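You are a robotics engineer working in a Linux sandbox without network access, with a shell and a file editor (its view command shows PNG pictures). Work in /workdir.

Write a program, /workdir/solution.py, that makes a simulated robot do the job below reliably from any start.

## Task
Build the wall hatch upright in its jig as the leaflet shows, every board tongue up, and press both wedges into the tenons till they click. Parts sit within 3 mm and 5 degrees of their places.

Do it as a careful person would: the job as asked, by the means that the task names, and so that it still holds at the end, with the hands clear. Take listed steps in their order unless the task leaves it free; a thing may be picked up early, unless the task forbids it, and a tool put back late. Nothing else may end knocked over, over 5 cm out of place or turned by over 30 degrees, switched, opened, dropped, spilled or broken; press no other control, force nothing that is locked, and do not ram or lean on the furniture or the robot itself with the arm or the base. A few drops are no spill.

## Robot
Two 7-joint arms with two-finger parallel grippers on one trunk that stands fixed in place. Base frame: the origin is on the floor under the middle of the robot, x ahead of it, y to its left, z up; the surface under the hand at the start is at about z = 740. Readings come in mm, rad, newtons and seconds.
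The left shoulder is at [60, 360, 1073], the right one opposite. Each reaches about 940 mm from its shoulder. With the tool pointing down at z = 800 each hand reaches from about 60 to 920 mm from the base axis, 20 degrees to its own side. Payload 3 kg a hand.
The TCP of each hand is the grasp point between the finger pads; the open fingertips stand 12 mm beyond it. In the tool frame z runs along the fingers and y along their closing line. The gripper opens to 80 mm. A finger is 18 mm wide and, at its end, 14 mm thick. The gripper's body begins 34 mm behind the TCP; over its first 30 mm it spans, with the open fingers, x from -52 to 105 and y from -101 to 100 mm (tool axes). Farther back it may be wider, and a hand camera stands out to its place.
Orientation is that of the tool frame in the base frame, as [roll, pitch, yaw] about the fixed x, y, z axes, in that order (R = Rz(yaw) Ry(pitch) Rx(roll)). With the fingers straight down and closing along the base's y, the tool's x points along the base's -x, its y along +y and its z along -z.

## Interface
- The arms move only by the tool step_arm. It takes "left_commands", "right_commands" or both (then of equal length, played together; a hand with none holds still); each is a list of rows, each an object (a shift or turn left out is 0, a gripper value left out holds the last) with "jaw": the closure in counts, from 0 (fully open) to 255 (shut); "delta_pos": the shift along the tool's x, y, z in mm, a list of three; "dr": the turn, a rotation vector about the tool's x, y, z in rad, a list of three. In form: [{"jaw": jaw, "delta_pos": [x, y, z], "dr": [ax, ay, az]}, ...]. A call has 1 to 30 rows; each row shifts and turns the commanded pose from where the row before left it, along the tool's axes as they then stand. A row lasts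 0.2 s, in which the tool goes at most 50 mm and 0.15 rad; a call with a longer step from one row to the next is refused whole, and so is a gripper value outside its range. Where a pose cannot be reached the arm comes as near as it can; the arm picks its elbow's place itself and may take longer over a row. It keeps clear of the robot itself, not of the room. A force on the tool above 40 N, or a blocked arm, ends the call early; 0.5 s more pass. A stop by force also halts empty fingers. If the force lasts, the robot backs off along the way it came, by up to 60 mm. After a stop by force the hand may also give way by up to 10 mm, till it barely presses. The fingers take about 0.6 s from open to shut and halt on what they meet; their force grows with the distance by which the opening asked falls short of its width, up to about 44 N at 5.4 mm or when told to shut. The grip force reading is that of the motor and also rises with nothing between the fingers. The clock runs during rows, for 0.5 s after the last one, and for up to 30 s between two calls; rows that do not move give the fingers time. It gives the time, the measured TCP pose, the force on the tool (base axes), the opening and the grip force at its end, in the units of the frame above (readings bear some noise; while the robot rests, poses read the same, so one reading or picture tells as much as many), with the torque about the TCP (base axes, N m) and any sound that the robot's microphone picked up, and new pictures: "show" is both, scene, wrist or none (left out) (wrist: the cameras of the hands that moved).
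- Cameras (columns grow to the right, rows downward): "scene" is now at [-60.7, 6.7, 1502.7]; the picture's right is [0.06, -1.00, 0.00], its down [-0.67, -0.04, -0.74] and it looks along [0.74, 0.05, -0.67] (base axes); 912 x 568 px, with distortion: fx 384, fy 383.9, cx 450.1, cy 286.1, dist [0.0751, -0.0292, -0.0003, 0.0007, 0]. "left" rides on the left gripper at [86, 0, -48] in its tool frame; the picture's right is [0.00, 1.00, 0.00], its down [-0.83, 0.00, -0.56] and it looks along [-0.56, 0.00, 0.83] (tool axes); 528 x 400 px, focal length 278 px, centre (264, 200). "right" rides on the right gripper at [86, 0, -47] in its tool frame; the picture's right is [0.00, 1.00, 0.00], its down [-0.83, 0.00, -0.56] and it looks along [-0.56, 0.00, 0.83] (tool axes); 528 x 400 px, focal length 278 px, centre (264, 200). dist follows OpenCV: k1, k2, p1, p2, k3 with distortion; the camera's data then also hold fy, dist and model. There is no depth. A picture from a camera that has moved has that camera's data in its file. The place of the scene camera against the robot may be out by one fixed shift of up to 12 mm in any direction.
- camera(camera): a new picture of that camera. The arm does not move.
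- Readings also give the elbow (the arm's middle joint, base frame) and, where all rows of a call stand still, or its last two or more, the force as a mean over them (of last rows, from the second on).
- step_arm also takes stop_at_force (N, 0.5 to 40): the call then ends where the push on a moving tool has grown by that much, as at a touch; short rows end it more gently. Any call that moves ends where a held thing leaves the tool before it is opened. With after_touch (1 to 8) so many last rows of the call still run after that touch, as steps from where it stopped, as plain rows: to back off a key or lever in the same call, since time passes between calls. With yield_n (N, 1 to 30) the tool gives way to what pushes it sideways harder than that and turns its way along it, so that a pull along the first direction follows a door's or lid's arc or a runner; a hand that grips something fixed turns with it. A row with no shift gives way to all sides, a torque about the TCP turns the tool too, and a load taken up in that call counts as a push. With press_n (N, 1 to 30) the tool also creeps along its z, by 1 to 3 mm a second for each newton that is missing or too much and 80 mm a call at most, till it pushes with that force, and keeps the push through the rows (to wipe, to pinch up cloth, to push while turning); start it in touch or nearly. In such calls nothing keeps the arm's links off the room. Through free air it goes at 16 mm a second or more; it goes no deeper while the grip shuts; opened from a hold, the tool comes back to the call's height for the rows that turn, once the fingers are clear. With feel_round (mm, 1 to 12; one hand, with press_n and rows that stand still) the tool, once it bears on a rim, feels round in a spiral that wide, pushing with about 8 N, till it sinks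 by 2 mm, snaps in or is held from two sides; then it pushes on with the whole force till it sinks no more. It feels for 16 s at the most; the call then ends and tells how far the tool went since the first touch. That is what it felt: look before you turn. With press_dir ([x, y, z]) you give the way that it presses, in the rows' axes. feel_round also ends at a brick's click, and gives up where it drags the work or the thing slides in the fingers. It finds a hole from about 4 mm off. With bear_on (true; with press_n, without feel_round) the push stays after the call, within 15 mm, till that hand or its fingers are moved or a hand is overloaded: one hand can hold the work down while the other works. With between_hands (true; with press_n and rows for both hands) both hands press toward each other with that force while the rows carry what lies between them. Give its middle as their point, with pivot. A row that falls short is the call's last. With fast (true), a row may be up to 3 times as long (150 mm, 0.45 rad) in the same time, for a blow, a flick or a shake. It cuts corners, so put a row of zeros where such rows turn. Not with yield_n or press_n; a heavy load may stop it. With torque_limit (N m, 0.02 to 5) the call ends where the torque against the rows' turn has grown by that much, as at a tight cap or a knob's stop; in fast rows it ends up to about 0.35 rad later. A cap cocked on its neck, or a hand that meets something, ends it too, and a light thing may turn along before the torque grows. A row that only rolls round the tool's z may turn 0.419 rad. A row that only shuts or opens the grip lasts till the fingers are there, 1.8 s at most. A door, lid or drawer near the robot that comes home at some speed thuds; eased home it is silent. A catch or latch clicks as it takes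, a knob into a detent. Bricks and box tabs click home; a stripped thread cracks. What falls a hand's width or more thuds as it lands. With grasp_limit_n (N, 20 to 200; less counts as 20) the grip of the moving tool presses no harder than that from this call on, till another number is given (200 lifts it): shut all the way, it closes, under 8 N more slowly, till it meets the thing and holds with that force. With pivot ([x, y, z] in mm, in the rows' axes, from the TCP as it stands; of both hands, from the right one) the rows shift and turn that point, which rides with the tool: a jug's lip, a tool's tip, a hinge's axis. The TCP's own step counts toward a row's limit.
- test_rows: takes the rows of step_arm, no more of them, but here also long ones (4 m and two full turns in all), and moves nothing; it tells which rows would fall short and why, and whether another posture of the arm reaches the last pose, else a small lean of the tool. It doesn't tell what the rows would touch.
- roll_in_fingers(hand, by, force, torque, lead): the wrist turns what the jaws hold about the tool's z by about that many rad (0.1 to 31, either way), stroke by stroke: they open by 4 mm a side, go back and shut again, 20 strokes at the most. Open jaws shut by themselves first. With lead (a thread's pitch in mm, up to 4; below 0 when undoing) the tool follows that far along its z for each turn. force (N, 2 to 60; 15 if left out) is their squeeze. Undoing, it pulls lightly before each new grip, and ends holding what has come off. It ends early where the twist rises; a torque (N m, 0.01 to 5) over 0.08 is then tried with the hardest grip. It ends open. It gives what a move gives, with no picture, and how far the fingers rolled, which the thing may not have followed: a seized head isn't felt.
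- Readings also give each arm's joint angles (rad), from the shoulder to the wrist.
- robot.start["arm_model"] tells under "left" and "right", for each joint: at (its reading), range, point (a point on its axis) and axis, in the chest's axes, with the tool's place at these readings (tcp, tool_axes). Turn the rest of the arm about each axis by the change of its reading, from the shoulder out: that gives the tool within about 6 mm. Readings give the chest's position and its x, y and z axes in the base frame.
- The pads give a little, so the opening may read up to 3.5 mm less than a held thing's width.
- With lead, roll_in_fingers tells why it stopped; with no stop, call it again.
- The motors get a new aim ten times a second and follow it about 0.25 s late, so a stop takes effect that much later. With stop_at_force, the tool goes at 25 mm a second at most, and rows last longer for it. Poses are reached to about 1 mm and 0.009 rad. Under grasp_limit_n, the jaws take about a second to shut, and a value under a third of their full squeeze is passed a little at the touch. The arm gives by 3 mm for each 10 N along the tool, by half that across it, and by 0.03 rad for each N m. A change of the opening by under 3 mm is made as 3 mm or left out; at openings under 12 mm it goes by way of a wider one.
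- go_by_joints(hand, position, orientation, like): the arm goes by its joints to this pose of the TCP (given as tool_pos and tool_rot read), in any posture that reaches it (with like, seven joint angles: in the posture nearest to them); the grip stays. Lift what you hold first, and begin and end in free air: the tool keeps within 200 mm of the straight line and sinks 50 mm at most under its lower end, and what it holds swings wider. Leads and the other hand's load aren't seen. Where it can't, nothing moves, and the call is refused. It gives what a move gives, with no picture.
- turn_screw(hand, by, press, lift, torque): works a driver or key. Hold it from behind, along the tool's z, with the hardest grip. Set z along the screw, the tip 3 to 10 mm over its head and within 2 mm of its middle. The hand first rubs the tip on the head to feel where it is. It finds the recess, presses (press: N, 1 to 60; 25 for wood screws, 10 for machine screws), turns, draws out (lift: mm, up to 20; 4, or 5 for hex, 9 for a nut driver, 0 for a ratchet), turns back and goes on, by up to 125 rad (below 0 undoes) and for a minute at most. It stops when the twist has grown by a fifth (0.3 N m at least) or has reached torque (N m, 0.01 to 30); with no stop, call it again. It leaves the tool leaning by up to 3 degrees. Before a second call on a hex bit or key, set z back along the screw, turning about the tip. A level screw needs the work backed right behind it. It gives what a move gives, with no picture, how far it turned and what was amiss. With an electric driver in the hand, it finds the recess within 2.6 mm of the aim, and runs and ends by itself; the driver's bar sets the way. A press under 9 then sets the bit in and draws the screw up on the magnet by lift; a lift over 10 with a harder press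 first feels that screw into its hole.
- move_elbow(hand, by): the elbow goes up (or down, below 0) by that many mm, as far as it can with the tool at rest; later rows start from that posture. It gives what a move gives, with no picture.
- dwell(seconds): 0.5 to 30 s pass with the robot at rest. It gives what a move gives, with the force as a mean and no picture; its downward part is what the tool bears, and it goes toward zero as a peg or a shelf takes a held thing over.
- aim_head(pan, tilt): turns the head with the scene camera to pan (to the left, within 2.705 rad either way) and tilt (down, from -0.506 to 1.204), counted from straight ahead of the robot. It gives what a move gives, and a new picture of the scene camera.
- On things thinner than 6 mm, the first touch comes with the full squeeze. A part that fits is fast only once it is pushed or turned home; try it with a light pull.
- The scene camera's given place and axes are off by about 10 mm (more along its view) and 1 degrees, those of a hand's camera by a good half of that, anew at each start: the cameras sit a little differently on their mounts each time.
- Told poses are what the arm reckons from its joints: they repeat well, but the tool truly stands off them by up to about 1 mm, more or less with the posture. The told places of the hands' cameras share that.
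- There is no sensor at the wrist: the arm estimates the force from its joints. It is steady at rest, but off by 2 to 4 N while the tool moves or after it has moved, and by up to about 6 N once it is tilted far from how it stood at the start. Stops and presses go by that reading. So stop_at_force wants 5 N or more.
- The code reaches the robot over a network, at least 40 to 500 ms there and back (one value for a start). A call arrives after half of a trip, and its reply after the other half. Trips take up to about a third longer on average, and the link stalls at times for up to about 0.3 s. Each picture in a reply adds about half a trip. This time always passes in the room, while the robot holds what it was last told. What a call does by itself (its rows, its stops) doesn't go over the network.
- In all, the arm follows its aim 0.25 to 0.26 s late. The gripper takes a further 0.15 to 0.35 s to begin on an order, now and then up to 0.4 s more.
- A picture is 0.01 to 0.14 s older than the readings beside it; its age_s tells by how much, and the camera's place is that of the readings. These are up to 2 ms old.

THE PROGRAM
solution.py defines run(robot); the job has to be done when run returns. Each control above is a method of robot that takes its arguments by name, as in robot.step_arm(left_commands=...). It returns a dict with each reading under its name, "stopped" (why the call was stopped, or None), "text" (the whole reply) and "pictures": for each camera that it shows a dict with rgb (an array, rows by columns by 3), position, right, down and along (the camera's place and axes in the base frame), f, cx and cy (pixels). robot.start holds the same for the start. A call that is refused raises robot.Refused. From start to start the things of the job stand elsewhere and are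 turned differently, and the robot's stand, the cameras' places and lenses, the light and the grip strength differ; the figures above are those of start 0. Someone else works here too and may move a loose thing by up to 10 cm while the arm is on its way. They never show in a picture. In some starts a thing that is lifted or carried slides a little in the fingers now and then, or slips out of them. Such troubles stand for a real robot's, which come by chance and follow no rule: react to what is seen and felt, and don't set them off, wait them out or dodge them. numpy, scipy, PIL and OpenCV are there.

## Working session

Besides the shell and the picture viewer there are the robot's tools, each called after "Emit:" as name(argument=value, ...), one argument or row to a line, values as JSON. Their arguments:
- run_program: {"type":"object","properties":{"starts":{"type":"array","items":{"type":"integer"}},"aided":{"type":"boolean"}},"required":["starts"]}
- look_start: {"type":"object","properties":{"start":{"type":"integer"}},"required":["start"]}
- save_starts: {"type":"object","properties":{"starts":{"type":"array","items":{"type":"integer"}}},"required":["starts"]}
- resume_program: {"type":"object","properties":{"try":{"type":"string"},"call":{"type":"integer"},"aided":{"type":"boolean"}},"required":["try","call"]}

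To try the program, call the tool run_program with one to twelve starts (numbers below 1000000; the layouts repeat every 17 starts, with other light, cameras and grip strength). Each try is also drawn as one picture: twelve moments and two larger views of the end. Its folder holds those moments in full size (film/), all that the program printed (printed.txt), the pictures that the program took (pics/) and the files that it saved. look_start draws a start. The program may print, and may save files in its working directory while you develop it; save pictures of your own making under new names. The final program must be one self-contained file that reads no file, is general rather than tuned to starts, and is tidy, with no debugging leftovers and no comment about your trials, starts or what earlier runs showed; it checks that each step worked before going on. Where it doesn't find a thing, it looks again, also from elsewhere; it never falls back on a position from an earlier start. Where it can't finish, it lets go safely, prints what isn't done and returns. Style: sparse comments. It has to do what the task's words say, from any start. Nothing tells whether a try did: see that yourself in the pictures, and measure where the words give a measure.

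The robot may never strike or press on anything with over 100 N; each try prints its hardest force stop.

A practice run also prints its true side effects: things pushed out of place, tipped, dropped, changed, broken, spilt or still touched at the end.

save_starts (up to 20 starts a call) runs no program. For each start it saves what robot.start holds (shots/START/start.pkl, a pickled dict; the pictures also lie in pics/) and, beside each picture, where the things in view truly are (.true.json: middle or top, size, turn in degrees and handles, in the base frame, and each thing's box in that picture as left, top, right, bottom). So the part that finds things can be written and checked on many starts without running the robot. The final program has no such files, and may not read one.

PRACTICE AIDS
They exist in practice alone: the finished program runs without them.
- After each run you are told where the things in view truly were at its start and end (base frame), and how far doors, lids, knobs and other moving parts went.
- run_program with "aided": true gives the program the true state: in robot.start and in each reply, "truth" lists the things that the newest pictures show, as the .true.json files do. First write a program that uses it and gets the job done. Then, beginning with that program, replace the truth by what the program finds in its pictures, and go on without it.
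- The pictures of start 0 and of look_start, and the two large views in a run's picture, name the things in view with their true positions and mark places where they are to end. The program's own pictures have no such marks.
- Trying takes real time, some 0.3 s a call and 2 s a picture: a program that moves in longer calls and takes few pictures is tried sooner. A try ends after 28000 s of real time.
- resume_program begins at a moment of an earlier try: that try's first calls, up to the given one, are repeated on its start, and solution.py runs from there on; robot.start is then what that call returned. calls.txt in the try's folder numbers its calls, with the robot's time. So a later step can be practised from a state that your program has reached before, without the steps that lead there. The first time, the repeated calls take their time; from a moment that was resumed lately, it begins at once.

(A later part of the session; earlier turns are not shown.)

```bash
cd /workdir && cat src/d_fit.py src/e_find.py
```

```text
# ---------------------------------------------------------------- fitting shapes to pictures

CONTRASTS = np.float32([[0.33, 1.5, 0], [0.33, -1.5, 0.7], [0.33, 0, -0.7]])


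Outline = collections.namedtuple('Outline', 'points pixels normals pixels_per_mm lengthwise rim')


class View:
    """One picture and the camera's pose for it."""

    def __init__(self, picture, pose, blockers, bench_tint=0.0):
        self.pose, self.blockers, self.rgb, self.bench_tint = pose, blockers, picture['rgb'], bench_tint
        self.focal, self.centre = picture['f'], np.array([picture['cx'], picture['cy']]) - 0.5
        self.size = np.array(self.rgb.shape[1::-1])

    def smooth(self):
        return cv2.GaussianBlur(self.rgb.astype(np.float32), (0, 0), 0.6) + 20

    def tints(self):
        return -np.diff(np.log(cv2.GaussianBlur(self.smooth, (0, 0), 0.8)))

    def tints_at(self, points):
        """The tints, against the bench's, where some points lie in the picture, and which of them lie in it."""
        pixels, shown = self.project(points)
        return self.tints[tuple(np.int32(pixels.clip(0, self.size - 1) + 0.5).T[::-1])] - self.bench_tint, shown

    def project(self, points):
        seen = carry(inv(self.pose), points)
        pixels = seen[..., :2] / np.maximum(seen[..., 2:], 1) * self.focal + self.centre
        return pixels, (seen[..., 2] > 12) & (abs(pixels - self.size / 2) < self.size / 2 - 3).all(-1)

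    def rays(self, pixels):
        return np.append((pixels - self.centre) / self.focal, np.ones_like(pixels[..., :1]), -1) @ self.pose[:3, :3].T

    def outline(self, thing, others, spacing=5.0):
        """The edge points of a thing that this view should show."""
        kind, eye = thing.kind, self.pose[:3, 3]
        points = carry(thing.pose, kind.points)
        pixels, shown = self.project(points)
        steps = self.project(points + EDGE_STEP * kind.tangents @ thing.pose[:3, :3].T)[0] - pixels
        n = np.nonzero(shown & (np.diff(np.cumsum(norm(steps, axis=1) * shown) // spacing, prepend=0) > 0))[0]
        toward = unit(carry(inv(thing.pose), eye) - kind.points[n])
        n = n[~kind.contains(kind.points[n, None] + toward[:, None] * np.geomspace(0.3, 200, 22)[:, None]).any(1)]
        blockers = np.concatenate([self.blockers] + [t.boxes for t in others if t is not thing])
        for nearer, margin in ((2, 0), (10, MARGIN)):
            n = n[~hidden(eye, points[n] + nearer * unit(eye - points[n]), grown(blockers, margin))]
        normals, depths = unit(steps[n, ::-1] * [1, -1]), (points[n] - eye) @ self.pose[:3, 2]
        slopes = np.column_stack([normals * self.focal, -(normals * (pixels[n] - self.centre)).sum(1)]) / depths[:, None]
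        rim = (kind.faces[n] @ carry(inv(thing.pose), eye) < (kind.faces[n] @ kind.points[n, :, None])[..., 0]).any(1)
        return Outline(points[n], pixels[n], normals, slopes @ self.pose[:3, :3].T, abs(kind.tangents[n] @ kind.length) > 0.9, rim)

    def edges_near(self, pixels, normals, reach):
        """Offsets along the normals and strengths of the few clearest edges."""
        offsets = np.arange(-2 * reach - 2, 2 * reach + 3) / 2
        across = pixels[:, None] + offsets[:, None] * normals[:, None]
        profiles = sum(sample(self.smooth, across + k * normals[:, None, ::-1] * [1, -1]) for k in (-3, -1.5, 0, 1.5, 3))
        slope = norm((profiles[:, 2:] - profiles[:, :-2]) / cv2.blur(profiles, (13, 1))[:, 1:-1] @ CONTRASTS, axis=2)
        before, here, after = slope[:, :-2], slope[:, 1:-1], slope[:, 2:]
        places = offsets[2:-2] + 0.25 * (after - before) / np.maximum(2 * here - before - after, 1e-6)
        strengths = edge_strength(here) * ((here > before) & (here >= after))
        best = np.argsort(-strengths, axis=1)[:, :2 + reach // 4]
        return np.take_along_axis(places.clip(-99, 99), best, 1), np.take_along_axis(strengths, best, 1)


def matches(tints, colour):
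    return (abs(tints - colour[0]) < colour[1]).all(-1)


def sample(image, pixels):
    return cv2.remap(image, pixels.astype(np.float32), None, cv2.INTER_LINEAR, borderMode=cv2.BORDER_REPLICATE)


def edge_strength(slope):
    excess = np.maximum(slope - 0.012, 0)
    return excess / (excess + 0.05)


class Doubt:
    """An unknown move shared by some things or views: its spread in mm and degrees, in a frame for each."""

    def __init__(self, spread, *owners):
        self.spread = np.append(np.broadcast_to(spread[0], 3), np.radians(np.broadcast_to(spread[1], 3)))
        self.frames = dict(owners)


MISS, HIT, BLUR = 0.35, 5.0, 0.7
MARGIN, SHAPE_ERROR, TRUST = 1.5, 0.3, 0.15


def agreement(moves, places, strengths, blur):
    """How likely each edge found in the picture is the expected one, and the gaps to them."""
    gaps = places - moves[..., None]
    return HIT * BLUR / blur * strengths * np.exp(-0.5 * (gaps / blur) ** 2), gaps


def settle(J, places, strengths, sharpest, at, tries):
    """The best values of the unknowns, in units of their spreads, where J tells how they move the edges from at."""
    J, places, strengths, sharpest = (v.astype(np.float32) for v in (J, places, strengths, sharpest[:, None]))
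    reach = np.float32(abs(places[strengths > 0]).max(initial=1))
    wide = sharpest + np.minimum(norm(J, axis=1), reach / 2)[:, None] / 4

    def merit(z, blur, rows=slice(None)):
        odds = agreement((z - at).astype(np.float32) @ J[rows].T, places[rows], strengths[rows], blur[rows])[0]
        return np.log(MISS + odds.sum(-1)).mean(-1) * len(J) * TRUST / 2 - 0.5 * (z ** 2).sum(-1)

    z = at[None]
    if tries > 1:
        drawn = RANDOM.normal(size=(60 * tries, len(at))) * RANDOM.uniform(0.2, 1.3, (60 * tries, 1))
        z = np.vstack([at, drawn[np.argsort(-merit(drawn, wide, slice(0, None, 1 + len(J) // 250)))[:tries]]])
    for share in np.linspace(1, -0.4, 14).clip(0):
        blur = sharpest * (wide / sharpest) ** np.float32(share)
        odds, gaps = agreement((z - at).astype(np.float32) @ J.T, places, strengths, blur)
        weights = odds / (MISS + odds.sum(-1, keepdims=True)) * TRUST / blur ** 2
        normal = (J.T * weights.sum(-1)[:, None]) @ J + np.eye(len(at))
        z = z + np.linalg.solve(normal, ((weights * gaps).sum(-1) @ J - z)[..., None])[..., 0]
    return z[merit(z, sharpest).argmax()]


def motion(points, owner, doubts):
    """How points that ride with an owner move for each unknown: (points, 3, unknowns)."""
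    moves = np.zeros((len(points), 3, len(doubts), 6))
    for i, doubt in enumerate(doubts):
        if owner in doubt.frames:
            axes, origin = doubt.frames[owner][:3, :3], doubt.frames[owner][:3, 3]
            moves[:, :, i, :3], moves[:, :, i, 3:] = axes, np.cross(axes.T, (points - origin)[:, None]).swapaxes(1, 2)
            moves[:, :, i] *= doubt.spread
    return moves.reshape(len(points), 3, 6 * len(doubts))


def sensitivity(view, thing, line, doubts):
    """How many pixels each point of an outline moves for each unknown."""
    return (line.pixels_per_mm[:, None] @ (motion(line.points, thing, doubts) - motion(line.points, view, doubts)))[:, 0]


def wobble(view):
    """Doubt about where the arm held the camera."""
    return Doubt((0.8, 0.15), (view, view.pose))


def information(view, things, doubts, others):
    """What a picture from there should tell about the unknowns."""
    doubts = doubts + [wobble(view)]
    H = np.diag([0.0] * 6 * (len(doubts) - 1) + [1.0] * 6)
    for thing in things:
        line = view.outline(thing, others, 10)
        J = sensitivity(view, thing, line, doubts) / np.hypot(1.2, 0.6 * norm(line.pixels_per_mm, axis=1))[:, None]
        H += (J.T * np.where(line.rim, 1, 0.3)) @ J
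    return H[:-6, :-6] - H[:-6, -6:] @ inv(H[-6:, -6:]) @ H[-6:, :-6]


def fit(views, things, doubts, others, tries=24):
    """Moves things and views within their doubts, so that the things' edges fall on those in the pictures."""
    before = {owner: owner.pose for doubt in doubts for owner in doubt.frames}
    z = np.zeros(6 * len(doubts))
    for reach in (36, 6, 3):
        lines = [(view, thing, view.outline(thing, {*things, *others}, 9 if reach > 6 else 5)) for view in views for thing in things]
        lines = [row for row in lines if len(row[2].points)]
        if not lines:
            return
        J = np.concatenate([sensitivity(*row, doubts) for row in lines])
        near = int(min(reach, 3 + 2.5 * np.percentile(norm(J, axis=1), 90)))
        places, strengths = map(np.concatenate, zip(*(view.edges_near(line.pixels, line.normals, near) for view, _, line in lines)))
        blur = np.concatenate([np.hypot(BLUR, SHAPE_ERROR * norm(line.pixels_per_mm, axis=1)) for _, _, line in lines])
        z = settle(J, places, strengths, blur, z, tries if reach > 6 else 1)
        for owner, pose in before.items():
            owner.pose = pose
        for doubt, values in zip(doubts, z.reshape(-1, 6)):
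            for owner, F in doubt.frames.items():
                owner.pose = F @ twist(values * doubt.spread) @ inv(F) @ owner.pose


class Evidence(collections.namedtuple('Evidence', 'odds long_edges short_edges colour')):
    @property
    def speaks_against(self):
        return self.long_edges < 0.33 or self.short_edges < 0.22 or self.colour < 0.75

    @property
    def convinces(self):
        return self.odds > 10 and not self.speaks_against


def evidence(views, thing, others):
    """The log odds that the pictures show a thing, and the shares of its edges and colour that show; nan where out of sight."""
    odds, long_edges, short_edges, colour = 0.0, [], [], []
    body = carry(thing.pose, thing.kind.inside)
    for view in views:
        line = view.outline(thing, others)
        if len(line.points):
            places, strengths = view.edges_near(line.pixels, line.normals, 3)
            odds += np.log(MISS + agreement(np.zeros(len(places)), places, strengths, BLUR)[0].sum(1)).sum()
            hits = (strengths * np.exp(-0.5 * places ** 2)).max(1)
            long_edges.extend(hits[line.lengthwise & line.rim])
            short_edges.extend(hits[~line.lengthwise & line.rim])
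            tints, shown = view.tints_at(body)
            shown &= ~hidden(view.pose[:3, 3], body, np.concatenate([view.blockers] + [t.boxes for t in others if t is not thing]))
            colour.extend(matches(tints[shown], thing.kind.colour))
    return Evidence(odds, *(np.mean(values) if len(values) > 7 else np.nan for values in (long_edges, short_edges, colour)))


# ---------------------------------------------------------------- finding things

BINS = 12
OUTLOOKS = unit(RANDOM.normal(size=(300, 3)))


@functools.lru_cache(24)
def edge_strengths(view):
    """How clear an edge is near each pixel, for each direction."""
    logs = np.log(view.smooth) @ CONTRASTS
    gx, gy = cv2.Sobel(logs, -1, 1, 0, scale=1 / 8), cv2.Sobel(logs, -1, 0, 1, scale=1 / 8)
    y, x = np.mgrid[-5:6, -5:6]
    maps = []
    for angle in np.arange(BINS) * np.pi / BINS:
        c, s = np.float32([np.cos(angle), np.sin(angle)])
        along, across = x * c + y * s, y * c - x * s
        streak = np.exp(-along ** 2 / 14 - across ** 2 / 0.4)
        a, b = (cv2.filter2D(g, -1, streak / streak.sum()) for g in (gx, gy))
        slope, crosswise = (np.sqrt(g ** 2 @ np.ones(3, np.float32)) for g in (b * c - a * s, a * c + b * s))
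        ridge = slope >= cv2.dilate(slope, np.uint8((abs(along) < 0.6) & (abs(across) < 1.5)))
        maps.append(cv2.GaussianBlur(cv2.dilate(edge_strength(slope - 1.5 * crosswise) * ridge, np.ones((3, 3))), (0, 0), 0.7))
    return np.uint8(np.array(maps) * 255)


class Clues:
    """The edges of one colour that a picture shows beside the known things."""

    def __init__(self, view, colour, known):
        self.view, eye = view, view.pose[:3, 3]
        rows, columns = np.mgrid[1:view.size[1]:3, 1:view.size[0]:3]
        far = eye + 1000 * view.rays(np.stack([columns, rows], -1).reshape(-1, 2))
        free = np.uint8(~hidden(eye, far, np.concatenate([view.blockers, known]))).reshape(rows.shape)
        free = cv2.erode(cv2.resize(free, view.size, interpolation=cv2.INTER_NEAREST), np.ones((5, 5)))
        coloured = cv2.dilate(cv2.medianBlur(np.uint8(matches(view.tints - view.bench_tint, colour)), 3), np.ones((7, 7)))
        odds = np.int8(50 * np.log(MISS + np.linspace(0, 3, 256)))
        self.odds = np.pad(odds[edge_strengths(view) * coloured] * np.int8(free), ((0, 0), (1, 1), (1, 1)))
        grey = np.uint8(np.clip(110 * np.log(view.smooth[..., 1] / 27), 0, 255))
        ends = cv2.createLineSegmentDetector().detect(grey)[0]
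        ends = np.zeros((0, 2, 2)) if ends is None else ends.reshape(-1, 2, 2)
        useful = sample(free * coloured, np.linspace(ends[:, 0], ends[:, 1], 9)).mean(0) > 0.4 if len(ends) else False
        self.segments = unit(view.rays(ends[useful & (norm(ends[:, 0] - ends[:, 1], axis=1) > 15)]))
        self.planes = unit(np.cross(self.segments[:, 0], self.segments[:, 1]))

    def look_up(self, poses, points, tangents):
        """The log odds of edges at some points, for each of many poses."""
        view = self.view
        lens = np.array([[view.focal, 0, view.centre[0] + 1.5], [0, view.focal, view.centre[1] + 1.5], [0, 0, 1]])
        P = np.float32(lens @ (inv(view.pose) @ poses)[:, :3]).swapaxes(0, 1)
        (u, v, w), (du, dv, dw) = P[..., :3] @ np.float32(points.T) + P[..., 3:], P[..., :3] @ np.float32(tangents.T)
        u, v = u / w.clip(1), v / w.clip(1)
        bins = np.int32(np.arctan2(dv - v * dw, du - u * dw) * (BINS / np.pi) + BINS + 0.5) % BINS
        return self.odds[bins, np.int32(v.clip(0, view.size[1] + 1)), np.int32(u.clip(0, view.size[0] + 1))] / np.float32(50)


@functools.cache
def sketch(kind):
    """A few of a kind's edge points, with the short edges well represented, and how well each shows from each side."""

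    def showing(n, ways):
        facing = (kind.faces[n] @ ways.T > 0).all(1).T
        return ~kind.contains(kind.points[n, None] + ways[:, None, None] * np.geomspace(0.3, 200, 14)[:, None]).any(2) * (1 - 0.7 * facing)

    lengthwise = abs(kind.tangents @ kind.length) > 0.9
    weights = showing(slice(None), OUTLOOKS[:30]).mean(0) ** 2 * np.where(lengthwise, 2 / lengthwise.sum(), 1 / (~lengthwise).sum())
    n = np.searchsorted(np.cumsum(weights), (np.arange(160) + 0.5) / 160 * weights.sum())
    return kind.points[n], kind.tangents[n], np.float32(showing(n, OUTLOOKS))


def likeness(clues, kind, poses):
    points, tangents, showing = sketch(kind)
    total = np.zeros(len(poses))
    for clue, n in itertools.product(clues, np.array_split(np.arange(len(poses)), 1 + len(poses) // 1000)):
        toward = ((clue.view.pose[:3, 3] - poses[n, :3, 3])[:, None] @ poses[n, :3, :3])[:, 0] - kind.middle
        total[n] += (clue.look_up(poses[n], points, tangents) * showing[(toward @ OUTLOOKS.T).argmax(1)]).sum(1)
    return total


def straight_edges(clues, region, longest):
    """Frames, z along the edge, on the straight edges that several pictures show within a box."""
    lines = [np.zeros((0, 2, 3))]
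    for a, b in itertools.permutations(clues, 2):
        i, j = np.nonzero(abs(a.planes @ b.planes.T) < 0.985)
        eye, other_eye, planes = a.view.pose[:3, 3], b.view.pose[:3, 3], b.planes[j, None]
        ends = eye + (planes @ (other_eye - eye) / ((a.segments[i] * planes).sum(2) + 1e-9))[..., None] * a.segments[i]
        sides = (np.cross(b.segments[j], (ends.mean(1) - other_eye)[:, None]) * planes).sum(2)
        lengths = norm(ends[:, 0] - ends[:, 1], axis=1)
        lines.append(ends[(sides[:, 0] > 0) & (sides[:, 1] < 0) & (depth_in(ends, [region]) > 0).all(1)
                          & (lengths > 0.1 * longest + 10) & (lengths < longest + 8)])
    lines = np.concatenate(lines)
    middles, ways = lines.mean(1), lines[:, 1] - lines[:, 0]
    stretched = np.zeros((len(lines), 4, 4))
    stretched[:, :3, 2], stretched[:, :3, 3], stretched[:, 3, 3] = ways, middles, 1
    merit = sum(clue.look_up(stretched, np.linspace(-Z, Z, 16) * 0.55, np.tile(Z, (16, 1))).mean(1) for clue in clues)
    merit, ways, found = merit * norm(ways, axis=1) ** 0.5, unit(ways), []
    while len(found) < 120 and merit.max(initial=0) > 0:
        i = merit.argmax()
        found.append(aimed(middles[i], ways[i], np.cross(Z + 1e-3, ways[i])))
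        merit[(norm(np.cross(lines - middles[i], ways[i]), axis=2).max(1) < 2) & (norm(middles - middles[i], axis=1) < longest / 2)] = 0
    return np.reshape(found, (-1, 4, 4))


def along_edges(kind, lines):
    """Poses that lay one of the kind's long edges on one of the lines."""
    across = np.cross(X, kind.length)
    corners = [aimed(carry(kind.hull[0], a * X + b * across), c * kind.length, X)
               for a in (1, -1) for b in (1, -1) for c in (1, -1)[:3 - len(kind.flips)]]
    rolls = np.array([turn(Z, roll) for roll in range(0, 360, 15)])
    return (lines[:, None, None] @ rolls[:, None] @ inv(corners)).reshape(-1, 4, 4)


def leeway(kind, mm):
    """Spreads of shift and turn, in the part's axes, that move its edges by about so much."""
    return mm, np.degrees(mm / np.where(kind.length, 20, kind.size.max() / 2))


def shaken(kind, poses, mm, count=50):
    """Each pose and some others near it."""
    draws = RANDOM.normal(size=(2, len(poses), count, 3)) * np.linspace(0, 1.3, count)[:, None]
    shifts, turns = (draw * spread for draw, spread in zip(draws, leeway(kind, mm)))
    moves = np.tile(np.eye(4), (len(poses), count, 1, 1))
    moves[..., :3, 3] = shifts
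    moves[..., :3, :3] = Rotation.from_rotvec(turns.reshape(-1, 3), degrees=True).as_matrix().reshape(-1, count, 3, 3)
    return poses[:, None] @ frame(kind.middle) @ moves @ frame(-kind.middle)


def best_guesses(clues, kind, poses, ground=None, count=4):
    """Thins out and improves rough poses of a kind down to a few; with ground, to those that rest on these boxes."""

    def best_of(choices, keep):
        flat = choices.reshape(-1, 4, 4)
        merit = np.full(len(flat), -np.inf)
        n = slice(None) if ground is None else abs(clearance(flat[:, None] @ kind.hull[:1], ground, 20.0) - 2.5) < 6.5
        merit[n] = likeness(clues, kind, flat[n])
        merit = merit.reshape(choices.shape[:2])
        poses, merit, kept = choices[np.arange(len(choices)), merit.argmax(1)], merit.max(1), []
        marks = (poses @ kind.hull[0])[:, :3] @ [[1, -1, 1], [1, -1, -1], [1, -1, 1], [1, 1, 1]]
        while len(kept) < keep and merit.max() > -np.inf:
            kept.append(merit.argmax())
            merit[norm(marks - marks[kept[-1]], axis=1).max(1) < 5] = -np.inf
        return poses[kept]

    slides = np.array([frame(kind.length * d) for d in np.arange(-40, 41) * kind.size.max() / 90])
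    poses = best_of(poses[:, None], 25 * count) if len(poses) else poses
    for mm, keep in ((1.8, 6), (1.2, 3), (0.7, 1)):
        if len(poses):
            poses = best_of(poses[:, None] @ slides, 2 * keep * count)
            poses = best_of(shaken(kind, poses, mm), keep * count)
    return poses


def refit(views, thing, others, mm=1.5):
    fit(views, [thing], [Doubt(leeway(thing.kind, mm), (thing, thing.pose @ frame(thing.kind.middle)))], others, tries=6)


def gap_between(thing, pose):
    """How far a thing's corners are from where they would be at another pose."""
    corners = carry(thing.kind.hull[0], CORNERS)
    return min(norm(carry(thing.pose @ flip, corners) - carry(pose, corners), axis=1).max() for flip in thing.kind.flips)


def identify(views, guess, kinds, others):
    """The best reading of a guess: as any look-alike kind, either way round."""
    readings = []
    for kind, half_turn in itertools.product(kinds, [np.eye(4)] + [turn(axis, 180) for axis in (X, Y, Z)]):
        if kind.colour == guess.kind.colour and sorted(kind.size)[:2] == sorted(guess.kind.size)[:2]:
            thing = Thing(kind, guess.pose @ guess.kind.core @ half_turn @ inv(kind.core))
            if not any(t.kind is kind and gap_between(t, thing.pose) < 5 for t in readings):
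                readings.append(thing)
    for thing in readings:
        refit(views, thing, others)
    return max(readings, key=lambda thing: evidence(views, thing, others).odds)


def find_part(views, kinds, known, bench, region):
    """The likeliest part of one of the kinds in the pictures, besides the known things."""
    taken, guesses = np.concatenate([t.boxes for t in known]), []
    for colour in {kind.colour for kind in kinds}:
        clues = [Clues(view, colour, taken) for view in views]
        for kind in (kind for kind in kinds if kind.colour == colour):
            seeds = along_edges(kind, straight_edges(clues, region, kind.size.max()))
            guesses += [Thing(kind, pose) for pose in best_guesses(clues, kind, seeds, [bench, *taken])]
    for guess in guesses:
        refit(views, guess, known)
    verdicts = {guess: evidence(views, guess, known) for guess in guesses}
    for guess in sorted(guesses, key=lambda guess: -verdicts[guess].odds):
        if verdicts[guess].colour > 0.7 and verdicts[guess].odds > 0:
            thing = identify(views, guess, kinds, known)
            if evidence(views, thing, known).convinces:
                return thing
    return None


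CELL, REACH = 4, 950


def bench_grid(height):
    return np.stack([*np.mgrid[400:1250:CELL, -800:800:CELL], np.full((213, 400), height)], -1)


def from_above(views, colour, height):
    """For each cell of a level grid over the bench, how many views show the colour there, and how many show the cell."""
    grid = bench_grid(height)
    coloured, shown = np.zeros((2, *grid.shape[:2]), np.float32)
    for view in views:
        tints, inside = view.tints_at(grid.reshape(-1, 3))
        coloured += (inside & matches(tints, colour)).reshape(shown.shape)
        shown += inside.reshape(shown.shape)
    return coloured, shown


def bench_tint(view, table):
    tints, shown = view.tints_at(bench_grid(table)[50:150, 75:-75].reshape(-1, 3))
    return view.bench_tint + np.median(tints[shown], 0) if shown.any() else view.bench_tint


def find_fixture(views, kind, known, table):
    """A rough pose for a green fixture, by its footprint."""
    grid, foot = bench_grid(table + 14), carry(kind.hull[0], -Z)[2]
    green, shown = from_above(views, GREEN, table + 14)
    green = green / shown.clip(1) * (depth_in(grid - Z * 10, [B for t in known for B in t.boxes]) < -25)
    green *= grid[..., 0] < REACH
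    offsets = np.stack([*np.mgrid[-50:51, -50:51] * CELL, np.full((101, 101), foot + 4)], -1)
    best, pose = 0, None
    for yaw in range(-88, 90, 4):
        depth = depth_in(carry(turn(Z, -yaw), offsets), kind.hull[:3] @ np.diag([1, 1, 100, 1]))
        template = (depth > 0) - 0.5 * ((depth < -8) & (depth > -25))
        score = cv2.filter2D(np.float32(green), -1, template / (depth > 0).sum(), borderType=cv2.BORDER_CONSTANT)
        if score.max() > best:
            x, y, _ = grid.reshape(-1, 3)[score.argmax()]
            best, pose = score.max(), shift(x, y, table - foot) @ turn(Z, yaw)
    return Thing(kind, pose) if best > 0.2 else None
```

```bash
cd /workdir && cat src/f_plan.py src/g_move.py
```

```text
# ---------------------------------------------------------------- planning

HOVER, SLACK, HANDOVER_COST = 55, 9, 4.0


def line(A, B, spacing=16):
    """Poses from just after A to B, which differ by a shift."""
    n = int(1 + norm(B[:3, 3] - A[:3, 3]) / spacing)
    return [A + (B - A) * (i + 1) / n for i in range(n)]


def swept(boxes, distance):
    """The tool's boxes, stretched over a move back along its axis."""
    half = abs(boxes[..., :3, :3]).sum(-1) + Z * distance / 2
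    result = np.zeros_like(boxes)
    result[..., [0, 1, 2], [0, 1, 2]], result[..., 3] = half, boxes[..., 3] - np.append(Z * distance / 2, 0)
    return result


def hands_for(widths):
    shapes = {w: hand_boxes(w + SLACK) for w in set(widths)}
    return np.array([shapes[w] for w in widths])


def tilted(tools, degrees):
    """Tool poses tipped out of the closing plane, so that the wrist comes nearer to the robot."""
    axes = unit(np.cross(tools[..., :3, 1], Z))
    axes *= np.where(axes[..., 1:2] > 0, -1, 1)
    result = tools.copy()
    result[..., :3, :3] = Rotation.from_rotvec(axes * degrees, degrees=True).as_matrix() @ tools[..., :3, :3]
    return result


def way_out(tools, rise):
    """Where the open hand goes from a placed part: up, or back if it came from the side."""
    result = tools.copy()
    result[..., :3, 3] += np.where(tools[..., 2, 2, None] < -0.6, Z * rise, -45 * tools[..., :3, 2])
    return result


class Seat:
    """A place in the hatch. The part goes from a staging point to above its place, then down by depth."""

    def __init__(self, name, kind, place, depth, supports, staging=(0, 0, 14), falls=(0,)):
        self.name, self.kind, self.place, self.depth, self.supports = name, kind, place, depth, supports
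        self.staging, self.falls = np.array(staging), falls

    def path(self, flip, fall):
        goal = self.place() @ flip
        above = shift(0, 0, self.depth + 4) @ goal
        staging = shift(*self.staging) @ above
        return np.array([staging] + line(staging, above) + line(above, shift(0, 0, fall) @ goal))


class Planner:
    """Finds grips, postures and free ways among the things on the bench."""

    def __init__(self, robot):
        self.arms = left, right = Arm(robot, 'left'), Arm(robot, 'right')
        left.other, right.other = right, left
        self.things, self.table, self.front = [], 740.0, 600.0
        self.unexplored = [box((REACH, 1400), 900, (self.table, self.table + 280))]

    @property
    def bench(self):
        return box((-400, 1400), 900, (0, self.table))

    def missing(self):
        return PARTS - collections.Counter(t.kind for t in self.things)

    def obstacles(self, *but):
        room = [self.bench, box(80, 80, (0, 1700)), box((1160, 1400), 900, (0, 2000)), *self.unexplored]
        if self.missing():
            room.append(box((self.front - 40, 1400), 900, (0, self.table + 60)))
        return np.concatenate([room] + [t.boxes for t in self.things if t not in but])

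    @staticmethod
    def rate(arm, paths, on_tool, fixed, least=1.0, ample=7.0):
        """Cost and starting posture for each straight tool path (n, m, 4, 4); infinite where it can't be done."""
        costs, starts = np.full(len(paths), np.inf), np.zeros((len(paths), 7))
        on_tool = np.broadcast_to(on_tool, (len(paths), *on_tool.shape[-3:]))
        n = np.nonzero(arm.within_reach(paths).all(1))[0]
        room = np.full(len(paths), ample)
        for step in paths.swapaxes(0, 1)[::-1]:
            if len(n):
                room[n] = np.minimum(room[n], clearance(step[n, None] @ on_tool[n], fixed, ample))
                n = n[room[n] > least]
        if not len(n):
            return costs, starts
        first, good = arm.postures(paths[n, 0])
        n, first = np.repeat(n, good.shape[1])[good.ravel()], first[good]
        q, strain, room = first, arm.strain(first), room[n]
        for step in paths.swapaxes(0, 1):
            if len(n):
                q, good = arm.solve(step[n], q, 4)
                room = np.minimum(room, clearance(arm.boxes(q, HAND[:0]), fixed, ample))
                strain = np.maximum(strain, arm.strain(q))
                n, first, q, strain, room = (v[good & (room > least)] for v in (n, first, q, strain, room))
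        total = strain + (1 - room / ample) + 0.02 * norm(first - arm.q, axis=1)
        order = np.argsort(-total)
        costs[n[order]], starts[n[order]] = total[order], first[order]
        return costs, starts

    def rate_picks(self, arm, part, tilt, least):
        tools = tilted(part.pose @ part.kind.grips, tilt)
        n = np.nonzero(tools[:, 2, 2] < -0.55)[0]
        paths = np.stack([shift(0, 0, h) @ tools[n] for h in np.linspace(HOVER, 0, 4)], 1)
        costs, starts = np.full(len(tools), np.inf), np.zeros((len(tools), 7))
        costs[n], starts[n] = self.rate(arm, paths, hands_for(part.kind.widths[n] + tilt / 2), self.obstacles(part), least)
        return costs, starts

    def rate_placings(self, arm, part, seat, grips, widths):
        """For each grip the best way to the seat: cost, starting posture and (flip, fall)."""
        ways, results = list(itertools.product(part.kind.flips, seat.falls)), []
        for flip, fall in ways:
            paths = seat.path(flip, fall) @ grips[:, None]
            if not fall:
                paths = np.concatenate([paths, way_out(paths[:, -1:], 0)], 1)
            costs, starts = self.rate(arm, paths, hands_for(widths), self.obstacles(part))
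            results.append((costs + fall / 40, starts))
        costs, starts = (np.array(v) for v in zip(*results))
        best = costs.argmin(0)
        return costs.min(0), starts[best, np.arange(len(grips))], [ways[i] for i in best]

    @staticmethod
    def room_beside(kind, grip, width):
        """Cost of each of a kind's grips for its nearness to a hand that already holds the part."""
        gap = clearance(kind.grips[:, None] @ swept(hands_for(kind.widths), HOVER),
                        grip @ swept(hand_boxes(width + SLACK), HOVER), 25.0)
        return np.where(gap > 6, 1 - gap / 25, np.inf)

    def costs_to_go(self, seats, part):
        """Yields what each grip of each arm costs from there on, allowing one more handover each time."""
        kind = part.kind
        costs = {arm: kind.costs + np.min([self.rate_placings(arm, part, seat, kind.grips, kind.widths)[0]
                                           for seat in seats], 0) for arm in self.arms}
        for _ in range(3):
            yield costs
            before, costs = costs, dict(costs)
            for arm in self.arms:
                takers = before[arm.other]
                for i in np.argsort(takers + RANDOM.exponential(0.7, len(takers)))[:12]:
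                    if np.isfinite(takers[i]):
                        beside = self.room_beside(kind, kind.grips[i], kind.widths[i])
                        costs[arm] = np.minimum(costs[arm], kind.costs + beside + takers[i] + HANDOVER_COST)

    def plan_pick(self, parts, seats):
        """The best of (part, arm, number of the grip, tilt, posture above it)."""
        for tilt, least in ((0, 1.0), (7, 1.0), (11, 1.0), (15, 1.0), (0, -3.0), (22, -3.0)):
            picks = {(part, arm): self.rate_picks(arm, part, tilt, least) for part in parts for arm in self.arms}
            if all(np.isinf(costs).all() for costs, _ in picks.values()):
                continue
            for to_go in self.costs_to_go(seats, parts[0]):
                part, arm = min(picks, key=lambda k: (picks[k][0] + to_go[k[1]]).min())
                costs = picks[part, arm][0] + to_go[arm]
                if np.isfinite(costs.min()):
                    return part, arm, costs.argmin(), tilt, picks[part, arm][1][costs.argmin()]
        raise Trouble(f'no way to take a {parts[0].kind.name} to its place')

    def plan_handover(self, giver, seats):
        """The part's pose in the air, the number of the taker's grip, and both arms' postures."""
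        part, kind, taker = giver.load, giver.load.kind, giver.other
        beside, fixed = self.room_beside(kind, giver.grip, giver.width), self.obstacles(part)
        poses = np.tile(np.eye(4), (1500, 1, 1))
        poses[:, :3, :3] = Rotation.random(len(poses), RANDOM).as_matrix()
        middles = RANDOM.uniform([self.front + 20, -90, self.table + 130], [self.front + 110, 90, self.table + 300], (len(poses), 3))
        poses[:, :3, 3] = middles - poses[:, :3, :3] @ kind.middle
        poses = poses[clearance(poses[:, None] @ kind.hull, fixed) > 30]
        backs = np.array([shift(0, 0, -d) for d in np.linspace(0, HOVER, 3)])
        poses = poses[(poses @ giver.grip)[:, 2, 2] < 0.2]
        giving, q_giver = self.rate(giver, (poses @ giver.grip)[:, None] @ backs, hand_boxes(giver.width), fixed, 15, 30)
        for to_go in self.costs_to_go(seats, part):
            costs = to_go[taker] + beside
            for i in np.argsort(costs)[:min(6, np.isfinite(costs).sum())]:
                taking, q_taker = self.rate(taker, (poses @ kind.grips[i])[:, None] @ backs[::-1], hand_boxes(60), fixed, 15, 30)
                total = giving + taking
                for n in np.argsort(total)[:min(10, np.isfinite(total).sum())]:
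                    if clearance(taker.boxes(q_taker[n], HAND), giver.boxes(q_giver[n], HAND)) > 25:
                        return poses[n], i, q_giver[n], q_taker[n]
        raise Trouble(f'no way to pass the {kind.name} to the other hand')

    def plan_rest(self, arm):
        """A tool pose that lays the load on a free spot of the bench, and the posture above it."""
        kind, fixed = arm.load.kind, self.obstacles(arm.load)
        poses = []
        for _ in range(800):
            x, y, yaw = RANDOM.uniform([self.front + 40, -500, 0], [self.front + 300, 500, 360])
            pose = shift(x, y) @ turn(Z, yaw) @ turn(Y, 90) @ turn(Z, 90 * RANDOM.integers(4)) @ inv(kind.core)
            lowest = min(carry(B, CORNERS)[:, 2].min() for B in pose @ kind.hull)
            poses.append(shift(0, 0, self.table - lowest + RANDOM.choice([2, 2, 15, 30])) @ pose)
        poses = np.array(poses)
        poses = poses[clearance(poses[:, None] @ kind.hull, fixed[1:]) > 20]
        paths = np.stack([shift(0, 0, h) @ poses @ arm.grip for h in (HOVER, 0)], 1)
        costs, starts = self.rate(arm, paths, hand_boxes(arm.width + SLACK), fixed)
        costs += (poses @ kind.hull[0])[:, 2, 3] / 5
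        if np.isinf(costs.min(initial=np.inf)):
            raise Trouble(f'no place to put the {kind.name} down')
        return paths[costs.argmin(), 1], starts[costs.argmin()]

    def plan_route(self, arm, goal):
        """Postures from here to the goal, with free straight ways in joint space between them."""
        fixed, on_tool = np.concatenate([self.obstacles(arm.load), arm.other.body]), arm.on_tool
        ends = np.array([arm.q, goal])

        def room(q):
            gap = clearance(arm.boxes(q, on_tool), fixed, 25.0)
            if arm.load:
                middle = arm.reach(q) @ inv(arm.grip) @ np.append(arm.load.kind.middle, 1)
                gap = np.minimum(gap, middle[:, 0] - self.front + 25)
            return gap

        def length(a, b):
            return norm((a - b) * [1, 1, 0.7, 0.7, 0.4, 0.4, 0.2], axis=-1)

        def free(a, b):
            a, b = np.broadcast_arrays(a, b)
            n, steps = np.arange(len(a)), int(4 + 45 * length(a, b).max(initial=0))
            for shares in np.array_split(RANDOM.permutation(steps + 1) / steps, 6):
                q = a[n, None] + shares[:, None] * (b - a)[n, None]
                needed = np.minimum(22, (tight + 35 * length(q[:, :, None], ends)).min(2))
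                n = n[(room(q.reshape(-1, 7)).reshape(needed.shape) > needed).all(1)]
            return n

        tight = np.minimum(room(ends), 14) - 1.5
        if len(free(ends[:1], ends[1:])):
            return ends
        for spread in (0.25, 0.4, 0.6, 0.3, 0.8):
            blend = np.clip(RANDOM.uniform(-0.4, 1.4, (240, 1)), 0, 1)
            vias = arm.q + blend * (goal - arm.q) + spread * RANDOM.uniform(0.3, 1, (240, 1)) * RANDOM.normal(size=(240, 7))
            vias = np.clip(vias, arm.low + 0.1, arm.high - 0.1)
            vias = vias[room(vias) > 22]
            first, last = vias[free(arm.q, vias)], vias[free(goal, vias)]
            a, b = np.repeat(first, len(last), 0), np.tile(last, (len(first), 1))
            order = np.argsort(length(arm.q, a) + length(a, b) + length(b, goal) + 0.2 * (a != b).any(1))[:600]
            for batch in np.array_split(order, 10):
                for i in batch[free(a[batch], b[batch])]:
                    return np.array([arm.q, a[i], b[i], goal])
        return None


class Mover(Planner):
    """Carries out planned moves."""

    def travel(self, arm, q, pose):
        self.make_room(arm, q)
        route = self.plan_route(arm, q)
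        if route is None and not arm.other.load:
            self.park(arm.other)
            route = self.plan_route(arm, q)
        if route is None:
            raise Trouble(f'no free way for the {arm.name} arm')
        stops = []
        for a, b in itertools.pairwise(route):
            stops += list(np.linspace(a, b, 1 + int(np.ceil((abs(b - a) * [1, 1, 1, 1, 0.6, 0.6, 0.4]).max() / 0.8)))[1:])
        for stop in stops[:-1]:
            arm.swing(stop, arm.reach(stop))
        arm.swing(q, pose)

    def make_room(self, arm, q):
        if not arm.other.load and clearance(arm.boxes(q, arm.on_tool), arm.other.body, 60) < 35:
            self.park(arm.other)

    def park(self, arm):
        pose = aimed((self.front - 110, 430 * arm.side, self.table + 330), -Z, Y)
        if norm(arm.pose - pose) > 5:
            costs, starts = self.rate(arm, pose[None, None], arm.on_tool, self.obstacles(arm.load))
            if np.isfinite(costs[0]) and self.plan_route(arm, starts[0]) is not None:
                self.travel(arm, starts[0], pose)

    def viewpoints(self, arm, target, outlooks, keep_clear=HAND[:0]):
        """The reachable ones of some camera poses, as (cost, posture, tool pose).

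        An outlook is (distance, swing, rise, roll); the swing counts from the robot's side of the target toward the arm's.
        """
        tools = []
        for distance, swing, rise, roll in outlooks:
            way = carry(turn(Z, -swing * arm.side) @ turn(Y, rise), -X)
            tools.append(aimed(target + distance * way, -way, -Z) @ turn(Z, roll) @ inv(arm.mount))
        fixed = np.concatenate([self.obstacles(), keep_clear])
        costs, starts = self.rate(arm, np.array(tools)[:, None], hand_boxes(80), fixed, 20, 40)
        return [option for option in zip(costs, starts, tools) if np.isfinite(option[0])]

    def post(self, arm, options):
        """Takes an empty hand to the best viewpoint that there is a way to; tells whether it got there."""
        for _, q, tool in sorted(options, key=lambda option: option[0])[:3]:
            try:
                if q is not None:
                    self.travel(arm, q, tool)
                    if arm.width < 75:
                        arm.jaws(80)
                return True
            except Lost:
                raise
            except Trouble:
                continue
        return False
```

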